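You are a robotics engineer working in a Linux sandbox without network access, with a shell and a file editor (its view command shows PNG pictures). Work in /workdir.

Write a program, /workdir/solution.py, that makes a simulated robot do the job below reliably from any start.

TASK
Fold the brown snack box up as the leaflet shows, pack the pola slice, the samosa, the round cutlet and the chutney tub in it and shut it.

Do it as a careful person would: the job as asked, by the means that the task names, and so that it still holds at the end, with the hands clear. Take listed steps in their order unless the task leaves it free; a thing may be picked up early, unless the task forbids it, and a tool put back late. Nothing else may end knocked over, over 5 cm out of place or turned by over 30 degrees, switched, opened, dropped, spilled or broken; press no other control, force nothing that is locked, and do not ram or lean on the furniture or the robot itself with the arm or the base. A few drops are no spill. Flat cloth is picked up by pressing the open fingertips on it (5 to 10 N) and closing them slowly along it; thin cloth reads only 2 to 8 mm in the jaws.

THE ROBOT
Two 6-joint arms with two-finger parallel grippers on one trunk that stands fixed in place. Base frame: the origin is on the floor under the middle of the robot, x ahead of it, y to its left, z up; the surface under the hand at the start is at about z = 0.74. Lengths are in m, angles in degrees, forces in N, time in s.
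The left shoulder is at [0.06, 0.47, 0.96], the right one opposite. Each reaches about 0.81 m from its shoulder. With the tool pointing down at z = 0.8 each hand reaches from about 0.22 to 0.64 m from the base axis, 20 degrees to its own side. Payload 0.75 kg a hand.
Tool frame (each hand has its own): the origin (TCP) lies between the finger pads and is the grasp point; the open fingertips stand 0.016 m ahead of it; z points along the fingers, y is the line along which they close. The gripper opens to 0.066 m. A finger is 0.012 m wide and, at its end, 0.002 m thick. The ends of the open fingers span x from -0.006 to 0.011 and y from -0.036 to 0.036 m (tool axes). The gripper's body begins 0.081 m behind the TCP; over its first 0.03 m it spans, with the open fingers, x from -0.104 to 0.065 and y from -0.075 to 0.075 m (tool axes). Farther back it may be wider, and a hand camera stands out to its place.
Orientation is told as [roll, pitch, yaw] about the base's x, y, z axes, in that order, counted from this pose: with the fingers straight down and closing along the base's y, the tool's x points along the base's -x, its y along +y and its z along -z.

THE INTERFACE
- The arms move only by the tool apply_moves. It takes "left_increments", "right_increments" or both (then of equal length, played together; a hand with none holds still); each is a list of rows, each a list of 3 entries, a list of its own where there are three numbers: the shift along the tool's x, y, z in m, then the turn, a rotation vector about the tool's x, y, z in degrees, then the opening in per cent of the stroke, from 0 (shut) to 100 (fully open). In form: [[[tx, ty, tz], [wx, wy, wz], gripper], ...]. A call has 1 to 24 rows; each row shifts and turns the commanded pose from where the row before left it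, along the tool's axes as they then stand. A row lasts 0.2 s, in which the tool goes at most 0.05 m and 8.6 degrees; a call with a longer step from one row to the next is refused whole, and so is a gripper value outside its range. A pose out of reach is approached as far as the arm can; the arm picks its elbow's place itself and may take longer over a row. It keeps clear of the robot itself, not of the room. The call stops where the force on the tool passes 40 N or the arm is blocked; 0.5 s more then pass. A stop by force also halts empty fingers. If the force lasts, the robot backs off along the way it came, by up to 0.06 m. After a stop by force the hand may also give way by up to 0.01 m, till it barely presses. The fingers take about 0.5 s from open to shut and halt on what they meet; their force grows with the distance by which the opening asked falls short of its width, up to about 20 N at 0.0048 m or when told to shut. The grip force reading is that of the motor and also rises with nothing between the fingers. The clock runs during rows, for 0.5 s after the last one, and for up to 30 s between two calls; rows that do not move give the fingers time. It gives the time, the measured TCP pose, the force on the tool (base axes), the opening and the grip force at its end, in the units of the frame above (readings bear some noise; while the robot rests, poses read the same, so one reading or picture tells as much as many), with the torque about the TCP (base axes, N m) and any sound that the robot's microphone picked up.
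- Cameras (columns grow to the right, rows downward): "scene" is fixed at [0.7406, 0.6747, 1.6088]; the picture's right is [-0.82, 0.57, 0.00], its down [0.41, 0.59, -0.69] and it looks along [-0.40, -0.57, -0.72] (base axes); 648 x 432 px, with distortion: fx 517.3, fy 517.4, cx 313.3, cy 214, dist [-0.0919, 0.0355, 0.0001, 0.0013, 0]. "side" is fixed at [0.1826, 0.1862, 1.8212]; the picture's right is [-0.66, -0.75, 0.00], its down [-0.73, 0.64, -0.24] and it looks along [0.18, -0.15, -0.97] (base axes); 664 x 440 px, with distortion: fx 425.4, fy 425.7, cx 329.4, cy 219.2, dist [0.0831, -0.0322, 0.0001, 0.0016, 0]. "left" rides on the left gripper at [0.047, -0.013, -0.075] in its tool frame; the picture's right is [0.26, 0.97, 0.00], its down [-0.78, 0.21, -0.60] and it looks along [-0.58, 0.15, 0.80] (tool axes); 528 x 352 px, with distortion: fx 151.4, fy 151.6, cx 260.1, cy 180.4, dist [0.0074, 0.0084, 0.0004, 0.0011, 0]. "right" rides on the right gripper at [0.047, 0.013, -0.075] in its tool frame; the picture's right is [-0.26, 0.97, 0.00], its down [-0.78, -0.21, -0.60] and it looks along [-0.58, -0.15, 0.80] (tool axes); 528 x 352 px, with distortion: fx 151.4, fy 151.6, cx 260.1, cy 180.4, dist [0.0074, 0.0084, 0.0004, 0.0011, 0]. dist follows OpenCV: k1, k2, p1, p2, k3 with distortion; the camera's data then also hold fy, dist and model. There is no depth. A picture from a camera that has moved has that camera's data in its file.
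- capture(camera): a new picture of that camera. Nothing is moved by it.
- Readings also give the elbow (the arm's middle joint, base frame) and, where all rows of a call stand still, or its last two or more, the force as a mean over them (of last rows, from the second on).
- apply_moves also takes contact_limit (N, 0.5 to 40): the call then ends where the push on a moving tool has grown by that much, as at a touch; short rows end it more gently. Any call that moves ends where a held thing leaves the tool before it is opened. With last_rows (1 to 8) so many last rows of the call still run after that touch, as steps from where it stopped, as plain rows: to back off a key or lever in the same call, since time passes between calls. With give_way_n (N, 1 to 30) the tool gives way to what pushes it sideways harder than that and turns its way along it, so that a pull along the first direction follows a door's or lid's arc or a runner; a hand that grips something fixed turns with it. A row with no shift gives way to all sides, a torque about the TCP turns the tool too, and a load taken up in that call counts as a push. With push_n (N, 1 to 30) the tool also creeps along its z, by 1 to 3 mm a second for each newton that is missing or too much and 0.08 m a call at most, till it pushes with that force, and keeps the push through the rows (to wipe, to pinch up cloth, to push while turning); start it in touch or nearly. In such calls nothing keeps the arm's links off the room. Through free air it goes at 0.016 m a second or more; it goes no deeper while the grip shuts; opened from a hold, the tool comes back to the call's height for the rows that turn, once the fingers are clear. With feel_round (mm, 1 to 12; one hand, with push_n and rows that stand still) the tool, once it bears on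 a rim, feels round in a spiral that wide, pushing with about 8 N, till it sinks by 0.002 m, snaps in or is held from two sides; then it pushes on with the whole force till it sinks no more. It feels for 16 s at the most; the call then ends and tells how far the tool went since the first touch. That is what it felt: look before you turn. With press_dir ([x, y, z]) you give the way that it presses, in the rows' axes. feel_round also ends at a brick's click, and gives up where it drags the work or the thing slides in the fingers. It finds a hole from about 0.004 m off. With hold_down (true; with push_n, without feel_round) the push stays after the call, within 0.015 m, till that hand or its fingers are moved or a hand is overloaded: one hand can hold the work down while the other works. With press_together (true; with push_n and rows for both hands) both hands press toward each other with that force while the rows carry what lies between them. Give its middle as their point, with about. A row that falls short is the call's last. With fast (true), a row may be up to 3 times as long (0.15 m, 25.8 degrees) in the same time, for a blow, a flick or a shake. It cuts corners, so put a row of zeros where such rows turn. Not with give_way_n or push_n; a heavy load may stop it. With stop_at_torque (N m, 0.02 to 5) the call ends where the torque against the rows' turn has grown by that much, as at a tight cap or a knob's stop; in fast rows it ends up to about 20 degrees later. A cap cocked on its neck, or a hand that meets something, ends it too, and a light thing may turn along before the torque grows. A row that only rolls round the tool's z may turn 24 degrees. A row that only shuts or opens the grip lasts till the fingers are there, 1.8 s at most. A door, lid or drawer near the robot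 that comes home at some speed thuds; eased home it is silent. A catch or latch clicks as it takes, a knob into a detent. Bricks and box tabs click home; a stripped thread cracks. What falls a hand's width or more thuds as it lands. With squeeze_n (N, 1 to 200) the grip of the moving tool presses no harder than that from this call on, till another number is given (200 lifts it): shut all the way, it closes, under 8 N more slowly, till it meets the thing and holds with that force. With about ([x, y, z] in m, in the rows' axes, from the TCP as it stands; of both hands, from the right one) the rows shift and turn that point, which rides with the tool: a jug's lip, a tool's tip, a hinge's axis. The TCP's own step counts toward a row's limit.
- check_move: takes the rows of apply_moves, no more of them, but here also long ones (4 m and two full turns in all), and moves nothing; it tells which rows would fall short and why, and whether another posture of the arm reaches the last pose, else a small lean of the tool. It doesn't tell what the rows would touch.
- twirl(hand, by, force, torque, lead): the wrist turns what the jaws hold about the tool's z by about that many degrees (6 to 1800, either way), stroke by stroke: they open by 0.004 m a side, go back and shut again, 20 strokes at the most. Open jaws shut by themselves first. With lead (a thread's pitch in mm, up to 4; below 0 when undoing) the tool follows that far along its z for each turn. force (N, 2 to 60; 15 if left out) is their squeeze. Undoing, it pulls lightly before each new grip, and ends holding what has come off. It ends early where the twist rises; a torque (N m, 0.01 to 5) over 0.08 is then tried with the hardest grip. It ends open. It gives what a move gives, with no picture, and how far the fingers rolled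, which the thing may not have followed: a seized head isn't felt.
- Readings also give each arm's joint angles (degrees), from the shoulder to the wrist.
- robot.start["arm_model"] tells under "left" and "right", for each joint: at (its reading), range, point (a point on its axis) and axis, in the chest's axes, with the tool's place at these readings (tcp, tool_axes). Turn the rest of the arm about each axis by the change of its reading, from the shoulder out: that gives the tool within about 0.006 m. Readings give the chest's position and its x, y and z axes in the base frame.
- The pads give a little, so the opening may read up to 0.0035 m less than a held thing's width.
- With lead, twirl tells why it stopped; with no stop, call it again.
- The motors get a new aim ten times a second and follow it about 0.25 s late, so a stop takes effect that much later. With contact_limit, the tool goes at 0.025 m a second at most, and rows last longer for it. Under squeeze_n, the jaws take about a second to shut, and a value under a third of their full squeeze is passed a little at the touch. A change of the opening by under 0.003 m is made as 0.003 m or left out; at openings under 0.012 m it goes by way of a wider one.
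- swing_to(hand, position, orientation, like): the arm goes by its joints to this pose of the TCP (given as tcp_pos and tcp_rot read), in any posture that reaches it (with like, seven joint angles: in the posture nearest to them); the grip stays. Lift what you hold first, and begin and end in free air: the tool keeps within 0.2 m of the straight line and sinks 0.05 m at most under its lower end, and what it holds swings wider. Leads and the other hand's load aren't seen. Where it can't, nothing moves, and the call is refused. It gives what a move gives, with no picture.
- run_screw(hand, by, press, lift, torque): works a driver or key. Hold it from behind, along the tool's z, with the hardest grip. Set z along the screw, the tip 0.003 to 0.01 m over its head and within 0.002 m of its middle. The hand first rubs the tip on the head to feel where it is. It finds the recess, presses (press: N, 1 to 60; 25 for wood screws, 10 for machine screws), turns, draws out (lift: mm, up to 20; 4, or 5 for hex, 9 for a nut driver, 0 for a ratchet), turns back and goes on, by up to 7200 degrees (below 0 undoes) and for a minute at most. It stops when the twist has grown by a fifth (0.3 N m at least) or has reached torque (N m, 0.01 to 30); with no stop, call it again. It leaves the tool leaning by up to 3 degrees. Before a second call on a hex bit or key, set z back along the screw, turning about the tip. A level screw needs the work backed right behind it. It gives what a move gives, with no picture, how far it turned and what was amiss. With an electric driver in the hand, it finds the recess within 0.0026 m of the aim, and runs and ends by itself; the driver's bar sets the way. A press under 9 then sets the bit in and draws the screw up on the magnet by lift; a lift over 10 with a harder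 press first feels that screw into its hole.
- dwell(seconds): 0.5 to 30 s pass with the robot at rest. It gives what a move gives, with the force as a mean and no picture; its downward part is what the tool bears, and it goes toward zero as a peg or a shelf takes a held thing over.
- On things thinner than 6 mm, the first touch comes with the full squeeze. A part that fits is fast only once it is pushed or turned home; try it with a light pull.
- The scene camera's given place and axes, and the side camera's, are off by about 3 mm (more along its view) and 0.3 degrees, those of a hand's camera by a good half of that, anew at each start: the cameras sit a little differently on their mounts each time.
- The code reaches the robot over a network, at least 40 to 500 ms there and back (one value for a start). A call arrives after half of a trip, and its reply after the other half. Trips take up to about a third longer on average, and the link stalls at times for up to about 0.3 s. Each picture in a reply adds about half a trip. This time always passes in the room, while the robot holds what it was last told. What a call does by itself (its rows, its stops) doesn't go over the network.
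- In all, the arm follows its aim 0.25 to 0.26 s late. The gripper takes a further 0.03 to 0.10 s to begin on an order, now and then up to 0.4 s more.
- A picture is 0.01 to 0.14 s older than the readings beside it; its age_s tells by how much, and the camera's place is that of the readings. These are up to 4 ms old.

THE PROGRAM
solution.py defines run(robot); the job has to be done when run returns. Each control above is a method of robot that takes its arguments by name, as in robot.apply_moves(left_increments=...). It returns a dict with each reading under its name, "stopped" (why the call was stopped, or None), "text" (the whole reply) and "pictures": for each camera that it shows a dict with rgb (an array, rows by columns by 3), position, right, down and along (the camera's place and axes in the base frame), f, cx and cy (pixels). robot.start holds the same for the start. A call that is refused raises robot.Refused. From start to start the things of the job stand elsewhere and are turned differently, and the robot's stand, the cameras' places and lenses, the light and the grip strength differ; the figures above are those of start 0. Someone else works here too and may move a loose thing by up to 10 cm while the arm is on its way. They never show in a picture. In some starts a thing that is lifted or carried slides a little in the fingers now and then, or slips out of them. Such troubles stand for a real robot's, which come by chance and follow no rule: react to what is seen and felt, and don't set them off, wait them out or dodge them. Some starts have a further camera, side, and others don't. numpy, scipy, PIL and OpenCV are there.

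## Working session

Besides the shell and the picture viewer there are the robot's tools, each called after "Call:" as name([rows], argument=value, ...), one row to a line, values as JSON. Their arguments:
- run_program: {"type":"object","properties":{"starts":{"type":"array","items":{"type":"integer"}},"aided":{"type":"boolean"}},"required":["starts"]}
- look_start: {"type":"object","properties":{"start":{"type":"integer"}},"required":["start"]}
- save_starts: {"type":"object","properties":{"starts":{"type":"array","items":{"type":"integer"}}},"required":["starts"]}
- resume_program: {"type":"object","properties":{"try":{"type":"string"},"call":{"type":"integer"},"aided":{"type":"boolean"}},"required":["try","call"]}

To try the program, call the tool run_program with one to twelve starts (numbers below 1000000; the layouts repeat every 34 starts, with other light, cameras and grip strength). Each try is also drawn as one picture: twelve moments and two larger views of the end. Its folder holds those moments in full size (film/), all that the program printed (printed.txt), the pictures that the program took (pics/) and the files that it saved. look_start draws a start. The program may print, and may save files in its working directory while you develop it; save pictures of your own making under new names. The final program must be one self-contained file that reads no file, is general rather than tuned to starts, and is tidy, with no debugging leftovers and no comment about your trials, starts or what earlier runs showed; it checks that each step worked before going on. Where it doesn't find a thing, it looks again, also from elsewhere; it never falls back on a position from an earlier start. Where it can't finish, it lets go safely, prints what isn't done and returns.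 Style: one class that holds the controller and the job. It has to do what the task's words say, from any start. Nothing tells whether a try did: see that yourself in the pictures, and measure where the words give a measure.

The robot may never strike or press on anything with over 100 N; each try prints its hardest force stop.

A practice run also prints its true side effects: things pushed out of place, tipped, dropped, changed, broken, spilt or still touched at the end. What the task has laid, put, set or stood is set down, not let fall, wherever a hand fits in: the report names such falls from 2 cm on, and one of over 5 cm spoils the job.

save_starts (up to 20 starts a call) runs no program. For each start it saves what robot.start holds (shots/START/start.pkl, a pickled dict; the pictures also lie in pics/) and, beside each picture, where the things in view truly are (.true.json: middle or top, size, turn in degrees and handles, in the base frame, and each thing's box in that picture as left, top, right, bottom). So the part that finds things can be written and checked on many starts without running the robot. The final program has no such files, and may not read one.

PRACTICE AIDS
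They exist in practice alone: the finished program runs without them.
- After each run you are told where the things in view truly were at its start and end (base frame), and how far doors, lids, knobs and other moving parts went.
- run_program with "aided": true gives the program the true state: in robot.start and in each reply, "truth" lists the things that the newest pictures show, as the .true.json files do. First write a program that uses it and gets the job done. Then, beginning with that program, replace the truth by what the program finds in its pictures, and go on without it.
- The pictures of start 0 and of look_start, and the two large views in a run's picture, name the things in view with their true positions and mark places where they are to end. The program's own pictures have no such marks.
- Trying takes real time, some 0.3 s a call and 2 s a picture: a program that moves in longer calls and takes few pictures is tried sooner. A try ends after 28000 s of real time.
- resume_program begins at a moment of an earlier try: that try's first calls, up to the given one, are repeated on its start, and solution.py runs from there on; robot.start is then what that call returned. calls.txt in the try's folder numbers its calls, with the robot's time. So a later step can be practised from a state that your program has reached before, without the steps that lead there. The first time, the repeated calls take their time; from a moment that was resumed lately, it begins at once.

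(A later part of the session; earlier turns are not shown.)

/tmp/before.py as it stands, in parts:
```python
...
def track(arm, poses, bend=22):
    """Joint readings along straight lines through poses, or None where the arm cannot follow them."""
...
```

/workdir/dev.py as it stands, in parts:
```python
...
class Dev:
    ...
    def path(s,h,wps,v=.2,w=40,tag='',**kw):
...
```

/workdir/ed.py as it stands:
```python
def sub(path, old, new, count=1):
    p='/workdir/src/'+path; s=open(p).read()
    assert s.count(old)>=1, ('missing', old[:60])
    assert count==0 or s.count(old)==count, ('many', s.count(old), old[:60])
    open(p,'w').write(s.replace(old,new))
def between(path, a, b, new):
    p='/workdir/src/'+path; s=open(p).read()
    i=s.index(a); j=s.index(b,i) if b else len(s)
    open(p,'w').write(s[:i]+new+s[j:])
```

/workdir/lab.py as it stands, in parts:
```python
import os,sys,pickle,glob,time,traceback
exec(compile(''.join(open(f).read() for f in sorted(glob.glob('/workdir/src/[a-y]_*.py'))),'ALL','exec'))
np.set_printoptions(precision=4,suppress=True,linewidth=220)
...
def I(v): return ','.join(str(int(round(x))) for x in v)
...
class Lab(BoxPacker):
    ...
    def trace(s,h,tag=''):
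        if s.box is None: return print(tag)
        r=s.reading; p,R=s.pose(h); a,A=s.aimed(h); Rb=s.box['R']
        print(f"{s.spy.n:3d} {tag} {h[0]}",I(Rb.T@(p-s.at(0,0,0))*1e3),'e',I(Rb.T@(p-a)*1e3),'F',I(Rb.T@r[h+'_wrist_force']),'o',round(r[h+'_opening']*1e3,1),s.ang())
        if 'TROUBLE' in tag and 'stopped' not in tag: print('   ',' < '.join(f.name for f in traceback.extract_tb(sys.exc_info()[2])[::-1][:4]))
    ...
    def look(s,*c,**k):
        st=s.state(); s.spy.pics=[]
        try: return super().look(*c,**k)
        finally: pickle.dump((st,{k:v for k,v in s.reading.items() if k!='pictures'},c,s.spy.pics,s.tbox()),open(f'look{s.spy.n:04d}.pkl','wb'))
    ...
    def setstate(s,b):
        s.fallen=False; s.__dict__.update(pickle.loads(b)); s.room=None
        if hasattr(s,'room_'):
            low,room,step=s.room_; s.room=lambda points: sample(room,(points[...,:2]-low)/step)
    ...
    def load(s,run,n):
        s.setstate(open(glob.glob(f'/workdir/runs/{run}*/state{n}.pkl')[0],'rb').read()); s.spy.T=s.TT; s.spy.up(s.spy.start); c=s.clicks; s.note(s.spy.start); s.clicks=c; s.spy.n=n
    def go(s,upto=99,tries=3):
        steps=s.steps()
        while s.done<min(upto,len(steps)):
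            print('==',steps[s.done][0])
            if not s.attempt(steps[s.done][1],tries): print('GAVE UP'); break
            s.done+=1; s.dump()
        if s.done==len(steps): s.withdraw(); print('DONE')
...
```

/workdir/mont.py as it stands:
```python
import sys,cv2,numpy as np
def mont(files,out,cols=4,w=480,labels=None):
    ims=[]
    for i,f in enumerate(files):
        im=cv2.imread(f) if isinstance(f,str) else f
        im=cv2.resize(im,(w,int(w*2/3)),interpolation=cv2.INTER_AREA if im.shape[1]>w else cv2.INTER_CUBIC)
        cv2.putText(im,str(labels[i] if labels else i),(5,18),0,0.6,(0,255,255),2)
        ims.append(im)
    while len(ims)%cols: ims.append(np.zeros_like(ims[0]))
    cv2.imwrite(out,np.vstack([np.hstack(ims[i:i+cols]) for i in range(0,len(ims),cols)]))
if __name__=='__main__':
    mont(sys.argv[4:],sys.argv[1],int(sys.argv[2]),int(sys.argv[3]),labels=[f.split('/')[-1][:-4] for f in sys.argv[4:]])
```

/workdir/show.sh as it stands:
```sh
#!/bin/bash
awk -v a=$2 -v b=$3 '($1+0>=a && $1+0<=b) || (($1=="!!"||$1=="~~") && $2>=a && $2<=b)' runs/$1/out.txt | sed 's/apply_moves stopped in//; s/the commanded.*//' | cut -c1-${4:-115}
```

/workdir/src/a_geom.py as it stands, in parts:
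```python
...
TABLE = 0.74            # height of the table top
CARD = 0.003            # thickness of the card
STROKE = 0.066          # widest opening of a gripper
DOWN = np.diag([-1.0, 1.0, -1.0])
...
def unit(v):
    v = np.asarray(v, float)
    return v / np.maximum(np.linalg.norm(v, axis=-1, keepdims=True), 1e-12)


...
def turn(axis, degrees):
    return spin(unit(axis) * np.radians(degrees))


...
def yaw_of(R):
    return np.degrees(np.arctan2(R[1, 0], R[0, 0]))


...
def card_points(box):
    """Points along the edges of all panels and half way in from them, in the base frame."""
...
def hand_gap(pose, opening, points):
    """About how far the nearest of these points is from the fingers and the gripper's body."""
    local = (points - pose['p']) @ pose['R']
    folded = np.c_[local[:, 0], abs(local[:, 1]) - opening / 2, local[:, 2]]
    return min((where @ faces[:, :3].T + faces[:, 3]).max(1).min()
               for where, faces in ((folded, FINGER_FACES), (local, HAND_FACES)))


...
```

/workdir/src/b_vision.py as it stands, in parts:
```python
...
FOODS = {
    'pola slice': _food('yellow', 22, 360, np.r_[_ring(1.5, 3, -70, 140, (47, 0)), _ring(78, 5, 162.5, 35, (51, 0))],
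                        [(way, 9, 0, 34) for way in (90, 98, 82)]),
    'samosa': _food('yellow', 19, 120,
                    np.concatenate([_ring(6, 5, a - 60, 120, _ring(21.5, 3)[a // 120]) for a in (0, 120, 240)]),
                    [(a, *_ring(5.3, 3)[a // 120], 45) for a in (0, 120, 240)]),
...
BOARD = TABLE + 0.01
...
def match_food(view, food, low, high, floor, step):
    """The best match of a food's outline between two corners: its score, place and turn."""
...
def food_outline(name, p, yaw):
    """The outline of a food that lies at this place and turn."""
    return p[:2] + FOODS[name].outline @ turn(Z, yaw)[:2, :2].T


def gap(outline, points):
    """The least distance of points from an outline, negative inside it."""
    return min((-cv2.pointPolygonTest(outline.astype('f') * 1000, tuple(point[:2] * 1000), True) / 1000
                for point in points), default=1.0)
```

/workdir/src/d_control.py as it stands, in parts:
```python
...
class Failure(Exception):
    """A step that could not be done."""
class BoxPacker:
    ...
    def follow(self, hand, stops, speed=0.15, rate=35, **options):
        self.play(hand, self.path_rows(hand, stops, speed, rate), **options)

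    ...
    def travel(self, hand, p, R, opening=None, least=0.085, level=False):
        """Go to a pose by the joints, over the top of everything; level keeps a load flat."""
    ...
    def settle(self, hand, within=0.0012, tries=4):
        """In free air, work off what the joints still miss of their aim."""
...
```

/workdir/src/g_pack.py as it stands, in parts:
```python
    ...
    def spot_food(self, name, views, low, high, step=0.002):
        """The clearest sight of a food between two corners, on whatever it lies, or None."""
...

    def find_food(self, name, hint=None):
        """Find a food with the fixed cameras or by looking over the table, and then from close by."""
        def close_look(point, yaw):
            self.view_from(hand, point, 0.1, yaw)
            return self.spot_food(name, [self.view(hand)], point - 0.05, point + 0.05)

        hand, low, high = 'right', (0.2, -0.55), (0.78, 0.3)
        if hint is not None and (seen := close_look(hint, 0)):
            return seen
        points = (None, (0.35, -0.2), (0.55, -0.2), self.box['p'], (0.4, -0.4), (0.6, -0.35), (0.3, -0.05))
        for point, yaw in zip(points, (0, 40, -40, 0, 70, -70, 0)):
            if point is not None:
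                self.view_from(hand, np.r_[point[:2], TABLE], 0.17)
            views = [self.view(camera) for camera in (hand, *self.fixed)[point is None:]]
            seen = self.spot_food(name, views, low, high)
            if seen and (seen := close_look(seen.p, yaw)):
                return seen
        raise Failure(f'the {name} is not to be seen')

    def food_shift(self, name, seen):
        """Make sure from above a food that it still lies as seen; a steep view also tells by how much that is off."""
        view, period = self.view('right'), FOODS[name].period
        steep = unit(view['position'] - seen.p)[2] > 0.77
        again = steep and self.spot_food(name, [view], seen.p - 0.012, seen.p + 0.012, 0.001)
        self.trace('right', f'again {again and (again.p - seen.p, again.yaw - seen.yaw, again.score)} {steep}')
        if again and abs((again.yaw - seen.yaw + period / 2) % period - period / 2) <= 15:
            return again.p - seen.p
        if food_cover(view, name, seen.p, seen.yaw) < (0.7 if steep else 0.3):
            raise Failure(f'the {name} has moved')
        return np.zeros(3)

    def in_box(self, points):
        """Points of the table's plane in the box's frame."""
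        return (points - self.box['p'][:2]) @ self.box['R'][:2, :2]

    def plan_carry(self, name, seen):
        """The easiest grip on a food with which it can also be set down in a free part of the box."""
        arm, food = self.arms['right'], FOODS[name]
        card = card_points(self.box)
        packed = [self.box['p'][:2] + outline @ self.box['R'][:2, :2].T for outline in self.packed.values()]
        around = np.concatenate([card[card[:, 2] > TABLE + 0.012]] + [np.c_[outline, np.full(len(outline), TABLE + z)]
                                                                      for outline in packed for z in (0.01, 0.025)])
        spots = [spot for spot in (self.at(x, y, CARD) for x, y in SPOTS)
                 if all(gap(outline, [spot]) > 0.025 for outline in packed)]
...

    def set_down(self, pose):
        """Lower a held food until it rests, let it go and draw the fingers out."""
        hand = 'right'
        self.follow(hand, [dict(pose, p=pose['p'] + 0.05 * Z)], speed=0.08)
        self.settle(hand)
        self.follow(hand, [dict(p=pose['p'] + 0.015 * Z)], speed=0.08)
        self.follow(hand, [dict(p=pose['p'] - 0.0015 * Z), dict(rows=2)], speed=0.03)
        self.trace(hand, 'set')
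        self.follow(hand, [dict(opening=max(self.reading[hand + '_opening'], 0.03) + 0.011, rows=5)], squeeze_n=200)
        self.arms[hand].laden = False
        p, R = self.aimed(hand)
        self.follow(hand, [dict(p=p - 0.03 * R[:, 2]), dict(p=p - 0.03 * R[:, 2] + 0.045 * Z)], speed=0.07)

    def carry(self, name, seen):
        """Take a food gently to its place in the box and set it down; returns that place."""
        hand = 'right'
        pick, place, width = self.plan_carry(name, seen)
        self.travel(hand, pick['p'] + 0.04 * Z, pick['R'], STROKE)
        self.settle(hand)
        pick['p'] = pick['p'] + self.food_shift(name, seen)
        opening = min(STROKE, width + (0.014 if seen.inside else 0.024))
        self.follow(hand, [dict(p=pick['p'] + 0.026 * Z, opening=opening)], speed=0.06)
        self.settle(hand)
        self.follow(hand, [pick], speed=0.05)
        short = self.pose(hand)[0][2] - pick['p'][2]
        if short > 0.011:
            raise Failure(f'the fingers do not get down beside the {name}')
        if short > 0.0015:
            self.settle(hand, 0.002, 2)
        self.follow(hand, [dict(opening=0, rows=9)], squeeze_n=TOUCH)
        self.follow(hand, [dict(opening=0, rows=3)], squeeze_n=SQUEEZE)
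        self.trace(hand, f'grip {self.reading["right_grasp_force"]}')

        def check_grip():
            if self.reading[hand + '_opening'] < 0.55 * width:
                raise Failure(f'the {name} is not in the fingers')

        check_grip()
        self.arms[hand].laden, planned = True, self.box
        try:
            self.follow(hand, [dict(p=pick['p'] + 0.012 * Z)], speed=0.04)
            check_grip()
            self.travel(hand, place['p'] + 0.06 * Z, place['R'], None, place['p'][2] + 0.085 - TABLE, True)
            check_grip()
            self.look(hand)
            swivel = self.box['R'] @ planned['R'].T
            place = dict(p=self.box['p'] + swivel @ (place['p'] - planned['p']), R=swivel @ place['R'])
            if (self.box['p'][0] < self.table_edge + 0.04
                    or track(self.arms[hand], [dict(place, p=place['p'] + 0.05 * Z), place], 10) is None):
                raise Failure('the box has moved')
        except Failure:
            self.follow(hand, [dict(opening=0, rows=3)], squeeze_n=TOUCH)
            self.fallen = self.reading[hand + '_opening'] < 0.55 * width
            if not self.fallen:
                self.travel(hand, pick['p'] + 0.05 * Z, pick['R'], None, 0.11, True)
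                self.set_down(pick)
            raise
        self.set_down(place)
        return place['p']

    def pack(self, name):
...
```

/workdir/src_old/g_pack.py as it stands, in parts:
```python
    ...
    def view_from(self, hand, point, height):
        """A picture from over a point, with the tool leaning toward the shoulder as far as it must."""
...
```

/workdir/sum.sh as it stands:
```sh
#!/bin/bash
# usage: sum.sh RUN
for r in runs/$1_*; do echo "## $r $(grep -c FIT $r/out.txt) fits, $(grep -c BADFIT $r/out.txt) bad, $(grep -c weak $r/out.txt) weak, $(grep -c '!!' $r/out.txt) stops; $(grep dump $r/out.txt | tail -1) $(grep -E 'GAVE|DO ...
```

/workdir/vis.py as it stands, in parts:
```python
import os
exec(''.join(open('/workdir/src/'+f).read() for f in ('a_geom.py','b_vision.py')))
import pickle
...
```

```bash
cd /workdir; cp -r src keep/src_162; cat > /tmp/e1.py <<'E'
import sys; sys.path.insert(0,'/workdir')
from ed import *
between('g_pack.py', "    def find_food(self", "    def food_shift(", '''    def find_food(self, name, hint=None):
        """Find a food with the fixed cameras or by looking over the table, and then from close by."""
        def close_look(point, yaw, views=()):
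            self.view_from(hand, point, 0.1, yaw)
            view = self.view(hand)
            seen = self.spot_food(name, [view], point - 0.05, point + 0.05)
            if seen:
                seen.beside = [food_outline(other, found.p, found.yaw)
                               for other in FOODS if other != name and other not in self.packed
                               for some in ([view], views) if some
                               if (found := self.spot_food(other, some, seen.p - 0.09, seen.p + 0.09))]
            return seen

        hand, low, high = 'right', (0.2, -0.55), (0.78, 0.3)
        if hint is not None and (seen := close_look(hint, 0)):
            return seen
        points = (None, (0.35, -0.2), (0.55, -0.2), self.box['p'], (0.4, -0.4), (0.6, -0.35), (0.3, -0.05))
        for point, yaw in zip(points, (0, 40, -40, 0, 70, -70, 0)):
            if point is not None:
                self.view_from(hand, np.r_[point[:2], TABLE], 0.17)
            views = [self.view(camera) for camera in (hand, *self.fixed)[point is None:]]
            seen = self.spot_food(name, views, low, high)
            if seen and (seen := close_look(seen.p, yaw, views)):
                return seen
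        raise Failure(f'the {name} is not to be seen')

''')
between('g_pack.py', "    def plan_carry(self", "    def set_down(", '''    def packed_outlines(self):
        return [self.box['p'][:2] + outline @ self.box['R'][:2, :2].T for outline in self.packed.values()]

    def obstacles(self, beside=()):
        """Points of the standing card, of the packed foods and of these outlines of other foods."""
        card = card_points(self.box)
        return np.concatenate([card[card[:, 2] > TABLE + 0.012]] + [
            np.c_[points, np.full(len(points), TABLE + z)] for outline in (*self.packed_outlines(), *beside)
            for points in (outline, (outline + np.roll(outline, 1, 0)) / 2) for z in (0.01, 0.027)])

    def free_spots(self):
        return [spot for spot in (self.at(x, y, CARD) for x, y in SPOTS)
                if all(gap(outline, [spot]) > 0.025 for outline in self.packed_outlines())]

    def effort(self, pose, opening, rise, around):
        """How awkward it is to go down to a pose, or None where that is out of reach or touches one of the points."""
        arm = self.arms['right']
        if np.linalg.norm(pose['p'] - 0.19 * pose['R'][:, 2] - arm.points[1]) > 0.68:
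            return None
        if any(hand_gap(pose, opening, around - up * Z) < 0.005 for up in (0, 0.015, 0.03)):
            return None
        joints = track(arm, [pose, dict(pose, p=pose['p'] + rise * Z)], 14)
        return None if joints is None else abs(np.degrees(joints[0, 5])) / 6 - min(np.degrees(joints[0, 2]), 60)

    def plan_place(self, name, hold, spots, around):
        """The easiest pose that sets a food, held so, down at the first of these spots that allows it, or None."""
        packed = self.packed_outlines()
        for spot in spots:
            places = []
            for yaw in range(0, 360, 15):
                local = food_outline(name, np.zeros(3), yaw - yaw_of(self.box['R']))
                p = spot - self.box['R'] @ np.r_[(local.max(0) + local.min(0)) / 2, 0]
                outline, pose = food_outline(name, p, yaw), food_grip(p, yaw, hold, 0.5)
                if (abs(self.in_box(outline)).max() < 0.083 and all(gap(other, outline) > 0.005 for other in packed)
                        and (cost := self.effort(pose, hold.width + 0.012, 0.06, around)) is not None):
                    places.append((cost, yaw, pose))
            if places:
                return min(places, key=lambda place: place[:2])[2]
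        return None

    def plan_carry(self, name, seen):
        """The easiest hold on a food with which it can also be set down in a free part of the box, and that pose.

        Where no hold keeps the fingers well clear of the foods beside it, one with less room has to do."""
        @functools.cache
        def holds(lean, tilt, play, heed):
            all_holds = [SimpleNamespace(way=way + flip, middle=middle, width=width, lean=lean, tilt=tilt)
                         for way, middle, width in FOODS[name].grips for flip in (0, 180)]
            found = [(cost, hold) for hold in all_holds
                     if (cost := self.effort(food_grip(seen.p, seen.yaw, hold), hold.width + play, 0.04,
                                             crowd if heed else around)) is not None]
            return [hold for _, hold in sorted(found, key=lambda pair: pair[0])[:2]]

        around, crowd = self.obstacles(), self.obstacles(seen.beside)
        options = sorted(((lean, tilt) for lean in (0, 12, -12, 22, -22, 30, -30, 37, -37, 43, -43)
                          for tilt in (0, 8, -8, 15, -15, 22, -22)), key=lambda way: abs(way[0]) + 4 * abs(way[1]))
        for play, heed in ((0.014, True), (0.004, True), (0.01, False)):
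            for spot in self.free_spots():
                for lean, tilt in options:
                    for hold in holds(lean, tilt, play, heed):
                        if place := self.plan_place(name, hold, [spot], around):
                            return hold, place
        raise Failure(f'the {name} cannot be reached')

''')
between('g_pack.py', "    def carry(self", "        self.follow(hand, [dict(p=pick['p'] + 0.026", '''    def carry(self, name, seen):
        """Take a food gently to its place in the box and set it down; returns that place."""
        hand, (hold, place) = 'right', self.plan_carry(name, seen)
        pick, width, crowd = food_grip(seen.p, seen.yaw, hold), hold.width, self.obstacles(seen.beside)
        plays = (0.024, 0.019, 0.014)[2 * seen.inside:]
        opening = min(STROKE, width + next((play for play in plays if hand_gap(pick, width + play, crowd) > 0.005), 0.01))
        self.trace(hand, f'beside {len(seen.beside)} {opening - width:.3f} {hold.lean} {hold.tilt}')
        self.travel(hand, pick['p'] + 0.04 * Z, pick['R'], STROKE)
        self.settle(hand)
        pick['p'] = pick['p'] + self.food_shift(name, seen)
''')
between('g_pack.py', "        self.arms[hand].laden, planned = True", "        except Failure:", '''        self.arms[hand].laden = True
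        try:
            self.follow(hand, [dict(p=pick['p'] + 0.012 * Z)], speed=0.04)
            for _ in range(3):
                check_grip()
                self.travel(hand, place['p'] + 0.06 * Z, place['R'], None, place['p'][2] + 0.085 - TABLE, True)
                check_grip()
                planned = self.box
                if self.look(hand) < 0.007:
                    break
                place = self.plan_place(name, hold, self.free_spots(), self.obstacles())
                if place is None or self.box['p'][0] < self.table_edge + 0.04:
                    raise Failure('the box has moved')
            else:
                raise Failure('the box does not stay in one place')
''')
sub('g_pack.py', '''        self.set_down(place)
        return place['p']
''', '''        swivel = self.box['R'] @ planned['R'].T
        place = dict(p=self.box['p'] + swivel @ (place['p'] - planned['p']), R=swivel @ place['R'])
        self.set_down(place)
        return place['p']
''')
sub('b_vision.py', '''def gap(outline, points):''', '''def food_grip(p, yaw, hold, share=1.0):
    """The tool's pose with this hold on a food that lies at this place and turn, with a share of the hold's tilt."""
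    tilt = share * hold.tilt
    R = turn(Z, yaw + hold.way - 90) @ turn(X, tilt) @ turn(Y, hold.lean) @ DOWN
    point = p + turn(Z, yaw) @ hold.middle + (0.011 + 0.012 * np.sin(np.radians(abs(tilt)))) * Z
    return dict(p=point - R @ [0.003, 0, 0.009], R=R)


def gap(outline, points):''')
E
python3 /tmp/e1.py; grep -n "FINGER_FACES\b" -B8 -A3 src/a_geom.py | sed -n 1,30p; grep -n "import" src/a_geom.py
cat > planstats.py <<'E'
from lab import *
import json,lab,multiprocessing as mp
def one(n):
    s=Lab.__new__(Lab); s.setstate(open('runs/148_start2047/state651.pkl','rb').read())
    s.box=dict(s.box,p=np.array([.385,.035,s.box['p'][2]]),R=np.eye(3))
    T={}
    for f in glob.glob(f'shots/{n}/pics/*.true.json'):
        T.update({t['name']:t for t in json.load(open(f))['things']})
    out=[]; W={}
    for name in FOODS:
        t=T[name]; yaw=t['yaw']+180 if name=='pola slice' else t['yaw']+180*(name=='samosa')
        W[name]=(np.r_[t['centre'][:2],BOARD]-turn(Z,yaw)@[0.0115*(name=='pola slice'),0,0],yaw)
    sh=float(sys.argv[2]); W['pola slice']=(W['pola slice'][0]+sh*unit(W['samosa'][0]-W['round cutlet'][0])*-1,W['pola slice'][1])
    for name in list(FOODS)[:int(sys.argv[1])]:
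        p,yaw=W.pop(name); t0=time.time()
        try:
            seen=SimpleNamespace(p=p,yaw=yaw,beside=[food_outline(k,*v) for k,v in W.items()])
            hold,place=s.plan_carry(name,seen); pick=food_grip(p,yaw,hold)
            out.append(f"{name[:4]} {I(p[:2]*1e3)} way {hold.way} l {hold.lean} t {hold.tilt} gaps {I([1e3*hand_gap(pick,hold.width+pl,s.obstacles(seen.beside)) for pl in (.024,.014)])} {time.time()-t0:.0f}s")
            s.packed[name]=s.in_box(place['p'][:2]+_ring(.024))
        except Failure as e: out.append(str(e))
    return f'{n}: '+' | '.join(out)
_ring=lab._ring
with mp.Pool(2) as P:
    for l in P.imap(one,range(0,34,int(sys.argv[3]))): print(l)
E
timeout 200 python3 planstats.py 4 0 4; timeout 100 python3 planstats.py 1 0.02 4
```

```text
178-def finger_points(side, opening):
179-    """Corners of one finger in the tool frame."""
180-    return (FINGER + [0, opening / 2, 0]) * [1, side, 1]
181-
182-
183-HAND = np.array([(x, y, z) for z in (-0.081, -0.111)
184-                 for x, y in ((-0.104, -0.03), (-0.104, 0.03), (0.065, -0.04), (0.065, 0.04),
185-                              (-0.02, -0.075), (-0.02, 0.075), (0.03, -0.075), (0.03, 0.075))])
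186:FINGER_FACES = ConvexHull(FINGER).equations
187-HAND_FACES = ConvexHull(np.r_[HAND, HAND * [0.7, 1, 1] - 0.06 * Z]).equations
188-
189-
190-def hand_gap(pose, opening, points):
191-    """About how far the nearest of these points is from the fingers and the gripper's body."""
192-    local = (points - pose['p']) @ pose['R']
193-    folded = np.c_[local[:, 0], abs(local[:, 1]) - opening / 2, local[:, 2]]
194-    return min((where @ faces[:, :3].T + faces[:, 3]).max(1).min()
195:               for where, faces in ((folded, FINGER_FACES), (local, HAND_FACES)))
196-
197-
198-def crease_frame(box, name, along=0.0):
11:import contextlib
12:import functools
13:from types import SimpleNamespace
15:import cv2
16:import numpy as np
17:from scipy.spatial import ConvexHull
18:from scipy.spatial.transform import Rotation
0: pola 659,-186 way 262 l 22 t 15 gaps 8,13 1s | samo 577,-178 way 180 l 12 t 0 gaps 46,46 0s | roun 492,-180 way 30 l -12 t 0 gaps 32,32 0s | chut 409,-182 way 225 l 0 t 0 gaps 48,51 0s
4: pola 383,-189 way 262 l 22 t 0 gaps 11,11 1s | samo 464,-207 way 240 l 12 t 0 gaps 15,18 0s | roun 548,-214 way 210 l -12 t 0 gaps 42,42 0s | chut 631,-221 way 195 l 12 t 0 gaps 115,120 0s
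8: pola 533,-162 way 278 l 22 t 0 gaps 21,25 1s | samo 450,-153 way 420 l 12 t 0 gaps 22,24 0s | roun 366,-153 way 45 l -12 t 0 gaps 21,22 0s | chut 283,-154 way 240 l 0 t 0 gaps 60,60 0s
12: pola 320,-230 way 262 l 22 t 0 gaps 15,20 1s | samo 402,-244 way 240 l 12 t 0 gaps 16,18 0s | roun 487,-247 way 210 l -12 t 0 gaps 40,40 0s | chut 569,-251 way 30 l 0 t 0 gaps 129,129 0s
16: pola 398,-149 way 278 l 22 t 0 gaps 19,21 1s | samo 402,-233 way 300 l 12 t 0 gaps 17,19 0s | roun 416,-316 way 285 l -12 t 0 gaps 10,14 0s | chut 429,-398 way 90 l 0 t 0 gaps 249,249 0s
20: pola 357,-217 way 262 l 22 t 0 gaps 16,21 1s | samo 441,-222 way 240 l 12 t 0 gaps 15,18 0s | roun 525,-216 way 210 l -12 t 0 gaps 42,42 0s | chut 608,-210 way 180 l 12 t 0 gaps 90,94 0s
24: pola 350,-206 way 262 l 22 t 0 gaps 16,16 1s | samo 432,-223 way 240 l 12 t 0 gaps 15,18 0s | roun 516,-230 way 210 l -12 t 0 gaps 41,41 0s | chut 598,-237 way 30 l 0 t 0 gaps 129,129 0s
28: pola 560,-208 way 278 l 22 t 0 gaps 21,25 1s | samo 477,-197 way 420 l 12 t 0 gaps 22,24 0s | roun 393,-197 way 45 l -12 t 0 gaps 21,23 0s | chut 310,-197 way 225 l 0 t 0 gaps 60,60 0s
32: pola 551,-168 way 270 l 22 t 0 gaps 18,23 1s | samo 468,-164 way 420 l 12 t 0 gaps 22,25 0s | roun 384,-170 way 30 l 0 t 8 gaps 40,40 1s | chut 301,-176 way 225 l 0 t 0 gaps 60,60 0s
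0: pola 639,-187 way 270 l 30 t 8 gaps -3,2 1s
4: pola 403,-190 way 278 l 22 t 0 gaps 1,6 1s
8: pola 513,-162 way 278 l 22 t 0 gaps 2,7 1s
12: pola 340,-230 way 278 l 22 t 0 gaps 1,6 1s
16: pola 402,-169 way 278 l 22 t 0 gaps 2,7 1s
20: pola 377,-215 way 270 l 22 t 0 gaps 1,5 1s
24: pola 370,-207 way 270 l 22 t 0 gaps 1,5 1s
28: pola 540,-208 way 278 l 22 t 0 gaps 2,7 1s
32: pola 531,-170 way 278 l 22 t 0 gaps 1,6 1s
```

```bash
cd /workdir; cat > /tmp/e2.py <<'E'
import sys; sys.path.insert(0,'/workdir')
from ed import *
sub('g_pack.py', '''                seen.beside = [food_outline(other, found.p, found.yaw)
                               for other in FOODS if other != name and other not in self.packed
                               for some in ([view], views) if some
                               if (found := self.spot_food(other, some, seen.p - 0.09, seen.p + 0.09))]
''', '''                seen.beside = [food_outline(other, found.p, found.yaw)
                               for other in FOODS if other != name and other not in self.packed
                               for some in ([view], views) if some
                               if (found := self.spot_food(other, some, seen.p - 0.09, seen.p + 0.09))
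                               and gap(food_outline(name, seen.p, seen.yaw), [found.p]) > 0.01]
''')
sub('g_pack.py', '''        opening = min(STROKE, width + next((play for play in plays if hand_gap(pick, width + play, crowd) > 0.005), 0.01))
        self.trace(hand, f'beside {len(seen.beside)} {opening - width:.3f} {hold.lean} {hold.tilt}')
''', '''        play = next((play for play in plays if hand_gap(pick, width + play, crowd) > 0.006), 0.011)
        self.trace(hand, f'beside {[I(o.mean(0) * 1e3) for o in seen.beside]} {play} {hold.lean} {hold.tilt}')
''')
sub('g_pack.py', "opening=opening)], speed=0.06)", "opening=min(STROKE, width + play))], speed=0.06)")
E
python3 /tmp/e2.py
cat > solution.py <<'E'
import sys; sys.path.insert(0,'/workdir')
from lab import *
def run(robot):
    s=Lab(robot,'148_start2047',651); s.go(12,7)
E
```

```text
(no output)
```

Call:
resume_program(try="runs/148_start2047", call=651, aided=true)

```text
start 2047: the program ran to its end; ended at 1459 s after 146 calls; force stops 0; side effects: none; picture: runs/163_start2047/film.png
truly, at the start (base frame, m): brown snack box middle [0.364, 0.141, 0.741], turned -1.0 degrees; pola slice middle [0.557, -0.161, 0.761], turned -72.0 degrees; brown snack box inside top [0.364, 0.143, 0.743], turned -1.0 degrees; samosa middle [0.478, -0.187, 0.759], turned -72.0 degrees; round cutlet middle [0.398, -0.212, 0.759], turned 108.0 degrees; chutney tub middle [0.319, -0.237, 0.761], turned -72.0 degrees; brown snack box front wall middle [0.361, 0.016, 0.741], turned to -0.0 degrees (shut 90.0, open 0.0); brown snack box wall top middle [0.36, -0.012, 0.741], turned to -0.0 degrees (shut 90.0, open 0.0); brown snack box inner wall middle [0.36, -0.039, 0.741], turned to 0.0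 degrees (shut 90.0, open 0.0); brown snack box left front ear middle [0.24, 0.017, 0.741], turned to -0.0 degrees (shut 90.0, open 0.0); brown snack box left side middle [0.243, 0.144, 0.741], turned to 0.0 degrees (shut 90.0, open 0.0); brown snack box right front ear middle [0.481, 0.011, 0.741], turned to -0.0 degrees (shut 90.0, open 0.0); brown snack box right side middle [0.484, 0.139, 0.741], turned to 0.0 degrees (shut 90.0, open 0.0); brown snack box back wall middle [0.366, 0.267, 0.741], turned to -0.0 degrees (shut 90.0, open 0.0); small white board middle [0.438, -0.2, 0.745], turned -72.0 degrees; brown snack box left back ear middle [0.246, 0.269, 0.741], turned to 0.0 degrees (shut 90.0, open 0.0)
truly, at the end (base frame, m): brown snack box middle [0.385, 0.036, 0.741], turned 0.0 degrees; pola slice middle [0.424, 0.077, 0.754], turned -96.0 degrees; brown snack box inside top [0.385, 0.037, 0.743], turned 0.0 degrees; samosa middle [0.341, 0.07, 0.752], turned 106.0 degrees; round cutlet middle [0.426, -0.007, 0.752], turned 18.0 degrees; chutney tub middle [0.348, -0.006, 0.754], turned -45.0 degrees; brown snack box wall top middle [0.386, -0.063, 0.79], turned to 79.6 degrees (shut 90.0, open 0.0); brown snack box inner wall middle [0.386, -0.059, 0.767], turned to 99.4 degrees (shut 90.0, open 0.0); brown snack box left front ear middle [0.318, -0.063, 0.766], turned to 89.6 degrees (shut 90.0, open 0.0); brown snack box left side middle [0.288, 0.035, 0.766], turned to 88.9 degrees (shut 90.0, open 0.0); brown snack box front wall middle [0.386, -0.066, 0.766], turned to 89.5 degrees (shut 90.0, open 0.0); brown snack box right side middle [0.482, 0.036, 0.766], turned to 88.7 degrees (shut 90.0, open 0.0); brown snack box left back ear middle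 [0.315, 0.134, 0.766], turned to 89.4 degrees (shut 90.0, open 0.0); brown snack box back wall middle [0.384, 0.158, 0.754], turned to 31.2 degrees (shut 90.0, open 0.0); brown snack box right back ear middle [0.455, 0.136, 0.766], turned to 87.3 degrees (shut 90.0, open 0.0); small white board middle [0.438, -0.2, 0.745], turned -72.0 degrees
truly, parts that move: brown snack box front wall turns from 90 (shut) to 0 (open) degrees: -0 at the start, -0 to 89.5 on the way, 89.5 at the end; brown snack box wall top turns from 90 (shut) to 0 (open) degrees: -0 at the start, -0 to 79.6 on the way, 79.6 at the end; brown snack box inner wall turns from 90 (shut) to 0 (open) degrees: 0 at the start, 0 to 99.4 on the way, 99.4 at the end; brown snack box left front ear turns from 90 (shut) to 0 (open) degrees: -0 at the start, -0 to 89.6 on the way, 89.6 at the end; brown snack box left side turns from 90 (shut) to 0 (open) degrees: 0 at the start, 0 to 88.9 on the way, 88.9 at the end; brown snack box right front ear turns from 90 (shut) to 0 (open) degrees: -0 at the start, -0 to 89.6 on the way, 89.6 at the end; brown snack box right side turns from 90 (shut) to 0 (open) degrees: 0 at the start, 0 to 88.7 on the way, 88.7 at the end; brown snack box back wall turns from 90 (shut) to 0 (open) degrees: -0 at the start, -0 to 31.8 on the way, 31.2 at the end
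```

```bash
cd /workdir; ./sum.sh 163; grep -E "beside|seen|again|set |grip" runs/163_*/out.txt | cut -c1-130; grep dump runs/162_start2062/out.txt | head -7; ./show.sh 162_start2062 355 450 100
```

```text
## runs/163_start2047 8 fits, 0 bad, 0 weak, 0 stops; dump 797 step 12 real 117s 
764 TROUBLE ('the chutney tub has moved')
    food_shift < carry < pack < attempt
655 grip near side 0 (-1, 0) l -98,-3,38 e -1,0,-2 F 1,-2,6 o 2.2 back=32 T=393,74,4
662 seen pola slice 0.91 [ 0.562 -0.168  0.75 ] 112 r 175,-212,109 e -1,0,-1 F -7,-4,0 o 65.6 T=385,36,0
662 beside ['474,-166'] 0.024 22 0 r 175,-212,109 e -1,0,-1 F -7,-4,0 o 65.6 
668 again (array([ 0.   , -0.001,  0.   ]), -4, 0.9659510254859924) True r 173,-201,68 e -1,0,-1 F 5,2,-1 o 65.6 
676 grip 4.0 r 174,-200,26 e 0,2,-2 F 1,-1,2 o 29.2 
687 set r 38,35,24 e 0,2,4 F -4,-5,0 o 29.2 
691 seen pola slice 0.83 [0.4235 0.064  0.743 ] 88 r 22,4,112 e 3,-1,-3 F 4,6,-2 o 66.0 
697 seen samosa 0.78 [ 0.474 -0.188  0.75 ] 16 r 82,-224,110 e 0,0,0 F -4,-3,0 o 66.0 
697 beside ['402,-210', '398,-210'] 0.024 12 0 r 82,-224,110 e 0,0,0 F -4,-3,0 o 66.0 
704 again (array([0.   , 0.001, 0.   ]), 2, 0.8224255442619324) True r 86,-217,69 e 0,0,0 F 6,3,-1 o 66.0 
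710 grip 4.7 r 85,-217,26 e -1,-1,-3 F 3,1,5 o 44.0 
722 set r -37,32,26 e 1,1,5 F 1,1,1 o 44.0 
726 seen samosa 0.89 [0.3457 0.07   0.743 ] 80 r -48,15,115 e -2,-1,-6 F 2,3,-2 o 66.0 
732 seen round cutlet 0.79 [ 0.4   -0.212  0.75 ] 0 r 7,-245,108 e 0,1,-2 F -4,-2,0 o 66.0 
732 beside ['322,-236', '322,-236'] 0.024 0 8 r 7,-245,108 e 0,1,-2 F -4,-2,0 o 66.0 
737 again (array([-0.001,  0.001,  0.   ]), 0, 0.8744567632675171) True r 12,-248,72 e 0,0,0 F 4,2,-2 o 66.0 
742 grip 3.3 r 11,-247,29 e 0,1,-3 F 1,0,4 o 48.8 
753 set r 39,-44,23 e -3,-1,1 F -4,-5,1 o 48.8 
757 seen round cutlet 0.90 [ 0.4244 -0.0082  0.743 ] 0 r 31,-55,120 e 0,1,-2 F 4,5,-1 o 65.8 
760 seen chutney tub 0.87 [ 0.322 -0.236  0.75 ] 0 r -74,-269,110 e 1,2,0 F 3,3,-1 o 65.8 
760 beside [] 0.024 0 0 r -74,-269,110 e 1,2,0 F 3,3,-1 o 65.8 
764 again None True r -68,-268,70 e 1,1,0 F 0,1,-3 o 65.8 
772 seen chutney tub 0.88 [ 0.37  -0.208  0.75 ] 0 r -23,-244,110 e 1,0,0 F 2,3,-1 o 65.8 
772 beside [] 0.024 0 0 r -23,-244,110 e 1,0,0 F 2,3,-1 o 65.8 
778 again (array([0., 0., 0.]), 0, 0.8904144763946533) True r -18,-241,69 e 0,0,-1 F -3,-3,1 o 65.8 
782 grip 5.3 r -18,-242,29 e -1,-1,-1 F 0,0,4 o 43.4 
793 set r -37,-37,24 e 1,0,2 F 0,-1,1 o 43.4 
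797 seen chutney tub 0.79 [ 0.3479 -0.0042  0.743 ] 0 r -39,-38,119 e 0,0,-4 F 1,1,-2 o 66.0 
dump 29 step 1 real 35s
dump 235 step 2 real 244s
dump 272 step 3 real 314s
dump 321 step 4 real 374s
dump 381 step 5 real 455s
dump 424 step 6 real 501s
dump 657 step 7 real 754s
357 FIT 0.74 d -2,2 -0.7 
360 FIT 0.61 d -3,2 -0.0 
362 hold l -1,48,16 e -1,2,-1 F -1,1,27 o 40.1 T=377,78,1
365 FIT 0.62 d -4,-1 0.6 
370 around (-1, 0) r 0,-119,57 e -3,-1,0 F -3,-4,1 o 66.0 
371 clamp r 0,-133,51 e -3,4,3 F 2,6,-1 o 3.2 front=55 top=6 inner=14
372 lower 0.17 r 0,-131,52 e -3,5,3 F -3,3,4 o 3.7 front=56 top=10
373 lower 0.33 r 0,-132,51 e -3,5,2 F -3,6,4 o 5.3 front=52 top=14
374 lower 0.50 r -1,-135,49 e -4,4,2 F -4,4,6 o 6.1 front=46 top=30
375 lower 0.67 r -1,-139,43 e -4,2,-1 F -3,4,6 o 6.6 front=33 top=55
376 lower 0.83 r -1,-146,32 e -4,-3,-5 F -4,1,4 o 2.6 front=15 top=74
377 lower 1.00 r -1,-146,25 e -4,-2,-4 F -5,-1,7 o 2.7 front=7 top=83 inner=19
378 dwell r -1,-146,25 e -4,-2,-5 F -4,-2,8 o 2.7 top=84
380 off r 1,-125,111 e -2,-1,-1 F -1,0,-2 o 66.0 front=30 top=46 inner=15
381 FIT 0.81 d -4,0 0.3 front=32/30 top=44/46
384 FIT 0.89 d -2,1 -0.6 
387 roll 54 r 2,-179,52 e -1,-2,-2 F -4,-4,2 o 53.9 top=48 inner=16
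388 roll 54 r 2,-169,59 e -1,-1,-2 F -3,-4,2 o 53.9 front=42 top=50
389 roll 54 r 2,-156,62 e -1,0,-3 F -3,-3,2 o 53.9 front=53 top=54 inner=18
390 roll 54 r 2,-143,63 e -1,2,-2 F -2,-4,2 o 53.7 front=65
391 roll 54 r 2,-133,62 e -1,1,-2 F -1,-5,2 o 53.9 front=73 top=56 nfe=88
392 roll 54 r 0,-121,60 e -3,2,-1 F -2,-5,3 o 53.9 front=82 top=59 inner=19
393 roll 34 r -2,-100,62 e -5,2,-1 F -2,-7,4 o 34.5 front=89 top=62 inner=24 nfe=90 ffe=93
394 roll 35 r -2,-97,56 e -5,0,-5 F -1,-4,6 o 34.2 front=90 top=75 inner=27 fs=87 ffe=96
395 roll 33 r -3,-96,53 e -6,-1,-6 F -2,-3,5 o 34.2 top=85 inner=29 fs=89 ffe=94
396 roll 31 r -3,-93,52 e -6,0,-5 F -3,-3,6 o 31.3 top=91 inner=30 ffe=92
397 roll 29 r -3,-90,51 e -6,1,-4 F -2,-4,5 o 28.6 top=97 inner=33 ns=90 fs=90 nfe=91
398 roll 36 r -5,-94,53 e -8,1,-7 F 3,1,-3 o 36.7 front=89 top=81 inner=27 fs=89 nfe=90 ffe=91
399 roll 46 r -5,-87,57 e -8,1,-5 F -4,-6,2 o 47.1 top=75 inner=24 fs=87 ffe=95
400 roll 46 r -4,-86,53 e -7,0,-6 F -4,-4,3 o 46.7 top=82 inner=26 fs=88 ffe=94
401 roll 44 r -4,-85,50 e -7,-1,-6 F -5,-7,3 o 43.9 top=90 inner=28 ffe=92
402 roll 42 r -3,-85,46 e -6,-1,-4 F -4,-5,4 o 40.8 top=94 inner=30 fs=90
403 roll 37 r -3,-86,39 e -6,-1,-6 F -3,-4,6 o 37.2 front=90 top=98 inner=37 ffe=90
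   !! 404  row 2 (right hand): the held thing left the tool; 
408 roll 32 r -1,-89,36 e -4,-3,-4 F -4,-5,-2 o 32.0 inner=47 T=377,78,0
   !! 409  row 2 (right hand): the held thing left the tool; 
413 roll 27 r 1,-90,36 e -2,-1,0 F 1,-4,6 o 28.2 inner=52 T=377,78,1
   !! 414  row 2 (right hand): the held thing left the tool; 
418 pinch r 1,-91,37 e -2,6,1 F -3,-2,0 o 23.5 inner=60 T=377,79,1
419 pinch r 1,-91,37 e -2,6,1 F -4,-6,0 o 22.3 top=92 inner=66
420 pinch r 2,-99,39 e -1,-2,3 F 2,2,4 o 8.5 top=71 inner=109 fs=88 ffe=90
   ~~ 421 ['heard: click, click']
421 pinch r 2,-97,38 e -1,0,2 F -7,-10,5 o 9.5 top=80 inner=101
422 off r 3,-97,93 e 0,0,-2 F 0,1,-3 o 65.6 front=90 inner=100
423 FIT 0.77 d -2,1 0.0 
424 place lid 400,80 0.000 now 0.036 l 1,95,93 e 1,0,-1 F 3,-2,-3 o 40.1 T=378,79,1
428 FIT 0.73 d -2,1 -0.0 
429 grip near side 0 (-1, 0) l -97,-1,36 e 0,2,-4 F -1,1,2 o 2.0 
432 FIT 0.75 d -2,1 0.1 
435 FIT 0.82 d -2,0 0.3 
441 touch 0.0 (-1, 0) 42 -3.7 l -111,247,16 e 0,0,-1 F -2,2,8 o 43.9 T=399,78,0
442 press 18 l -111,247,16 e 0,0,-1 F -2,4,29 o 43.9 
443 press 19 l -111,247,16 e 0,0,-1 F -1,3,33 o 43.9 
444 pinch -3.4 l -111,247,16 e -1,0,-1 F -14,5,34 o 42.8 
445 rock l -91,246,27 e 3,-1,-2 F -10,1,19 o 36.0 nw=44 T=401,76,0
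447 off l -114,246,82 e -1,-1,-3 F -1,2,-3 o 66.0 nw=18 T=402,76,-1
450 FIT 0.86 d -2,0 0.4 nw=17/18
```

```bash
cd /workdir; ls runs/163_start2047/pics | grep png | head -12 | tr '\n' ' '; cd runs/163_start2047/pics; f=($(ls *.png | head -9)); cd /workdir; python3 mont.py v/m.png 2 700 $(for i in 5 6 7 8; do echo runs/163_start2047/pics/${f[$i]}; done)
```

```text
712_scene.png 715_left.png 719_left.png 720_scene.png 723_right.png 729_right.png 741_right.png 752_right.png 753_scene.png 755_right.png 756_scene.png 758_right.png 
```

View /workdir/v/m.png

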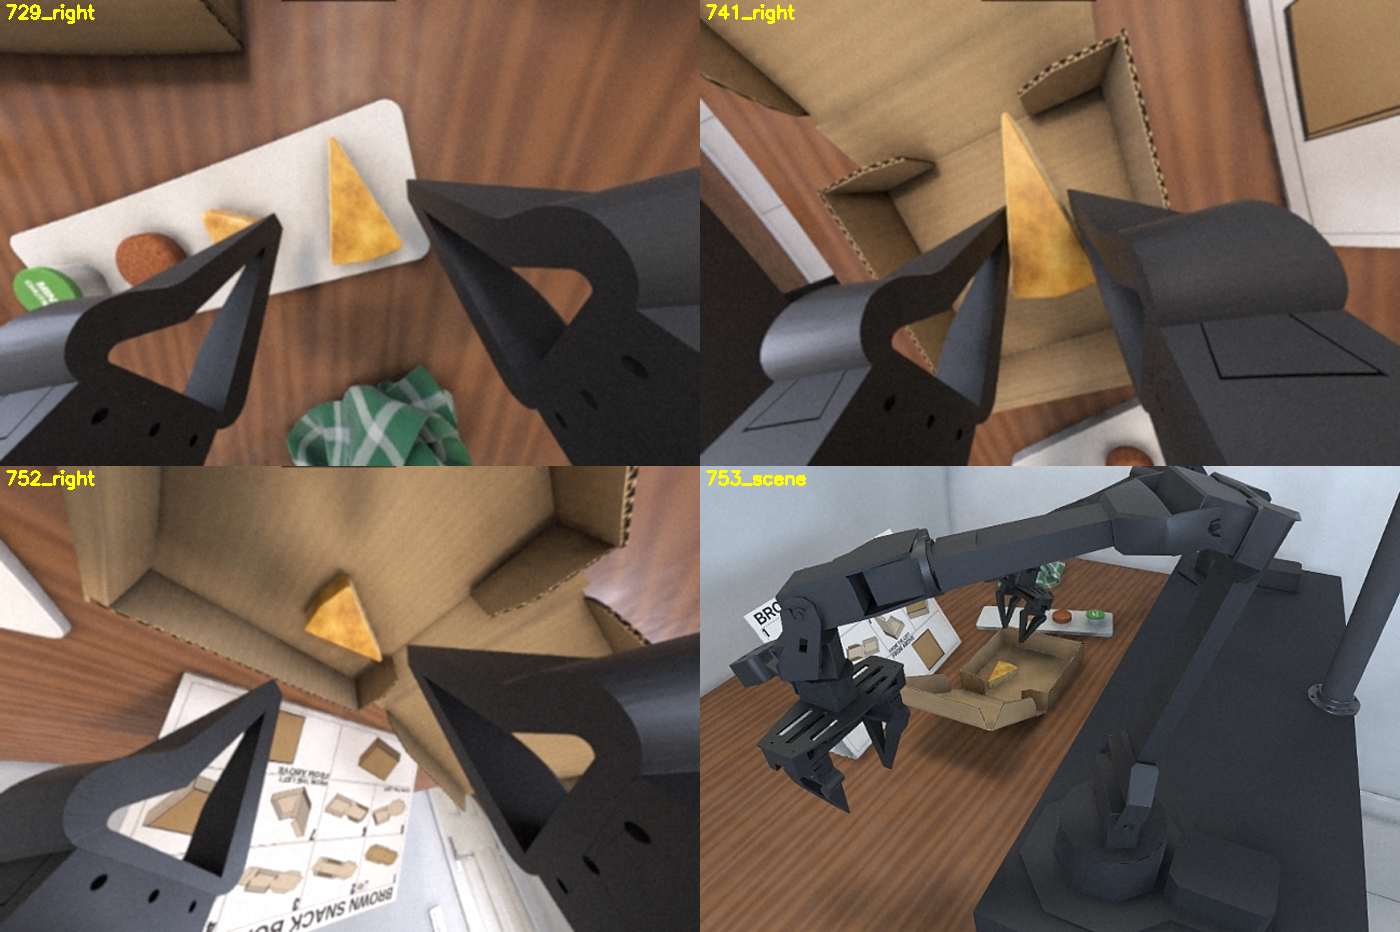

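```bash
cd /workdir; cat > /tmp/dbg.py <<'E'
import sys; sys.path.insert(0,'/workdir')
from lab import *
import json
s=Lab.__new__(Lab); s.spy=SimpleNamespace(n=0,T={})
st,rd,c,pics,tb=pickle.load(open(sorted(glob.glob('runs/163_start2047/look*.pkl'))[1],'rb')); s.setstate(st); s.reading=dict(rd,right_opening=.066)
ims=[]
for n in ('720_scene','723_right'):
    j=json.load(open(f'runs/163_start2047/pics/{n}.json')); j['rgb']=cv2.imread(f'runs/163_start2047/pics/{n}.png')[...,::-1].copy()
    v=s.view(n.split('_')[1],j); im=v['rgb'].clip(0,255).astype('u1')[...,::-1].copy()
    for w in (.09,.11):
      for o in list(FOODS)[1:]:
        p=np.array([.562,-.168,.75]); m=match_food(v,FOODS[o],p-w,p+w,BOARD,.002); f=s.spot_food(o,[v],p-w,p+w); print(n,w,o,round(m.score,2),m.p,f and f.p)
    ims.append(cv2.resize(im,(900,600)))
cv2.imwrite('v/m.png',np.hstack(ims))
E
python3 /tmp/dbg.py
```

```text
720_scene 0.09 samosa 0.66 [ 0.474 -0.166  0.75 ] [ 0.474 -0.166  0.75 ]
720_scene 0.09 round cutlet 0.0 [ 0.562 -0.208  0.75 ] None
720_scene 0.09 chutney tub 0.0 [ 0.602 -0.258  0.75 ] None
720_scene 0.11 samosa 0.66 [ 0.474 -0.166  0.75 ] [ 0.474 -0.166  0.75 ]
720_scene 0.11 round cutlet 0.0 [ 0.556 -0.106  0.75 ] None
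720_scene 0.11 chutney tub 0.0 [ 0.608 -0.266  0.75 ] None
723_right 0.09 samosa 0.4 [ 0.488 -0.188  0.75 ] None
723_right 0.09 round cutlet 0.03 [ 0.652 -0.11   0.75 ] None
723_right 0.09 chutney tub 0.0 [ 0.618 -0.22   0.75 ] None
723_right 0.11 samosa 0.4 [ 0.488 -0.18   0.75 ] None
723_right 0.11 round cutlet 0.06 [ 0.672 -0.106  0.75 ] None
723_right 0.11 chutney tub 0.02 [ 0.61  -0.278  0.75 ] None
```

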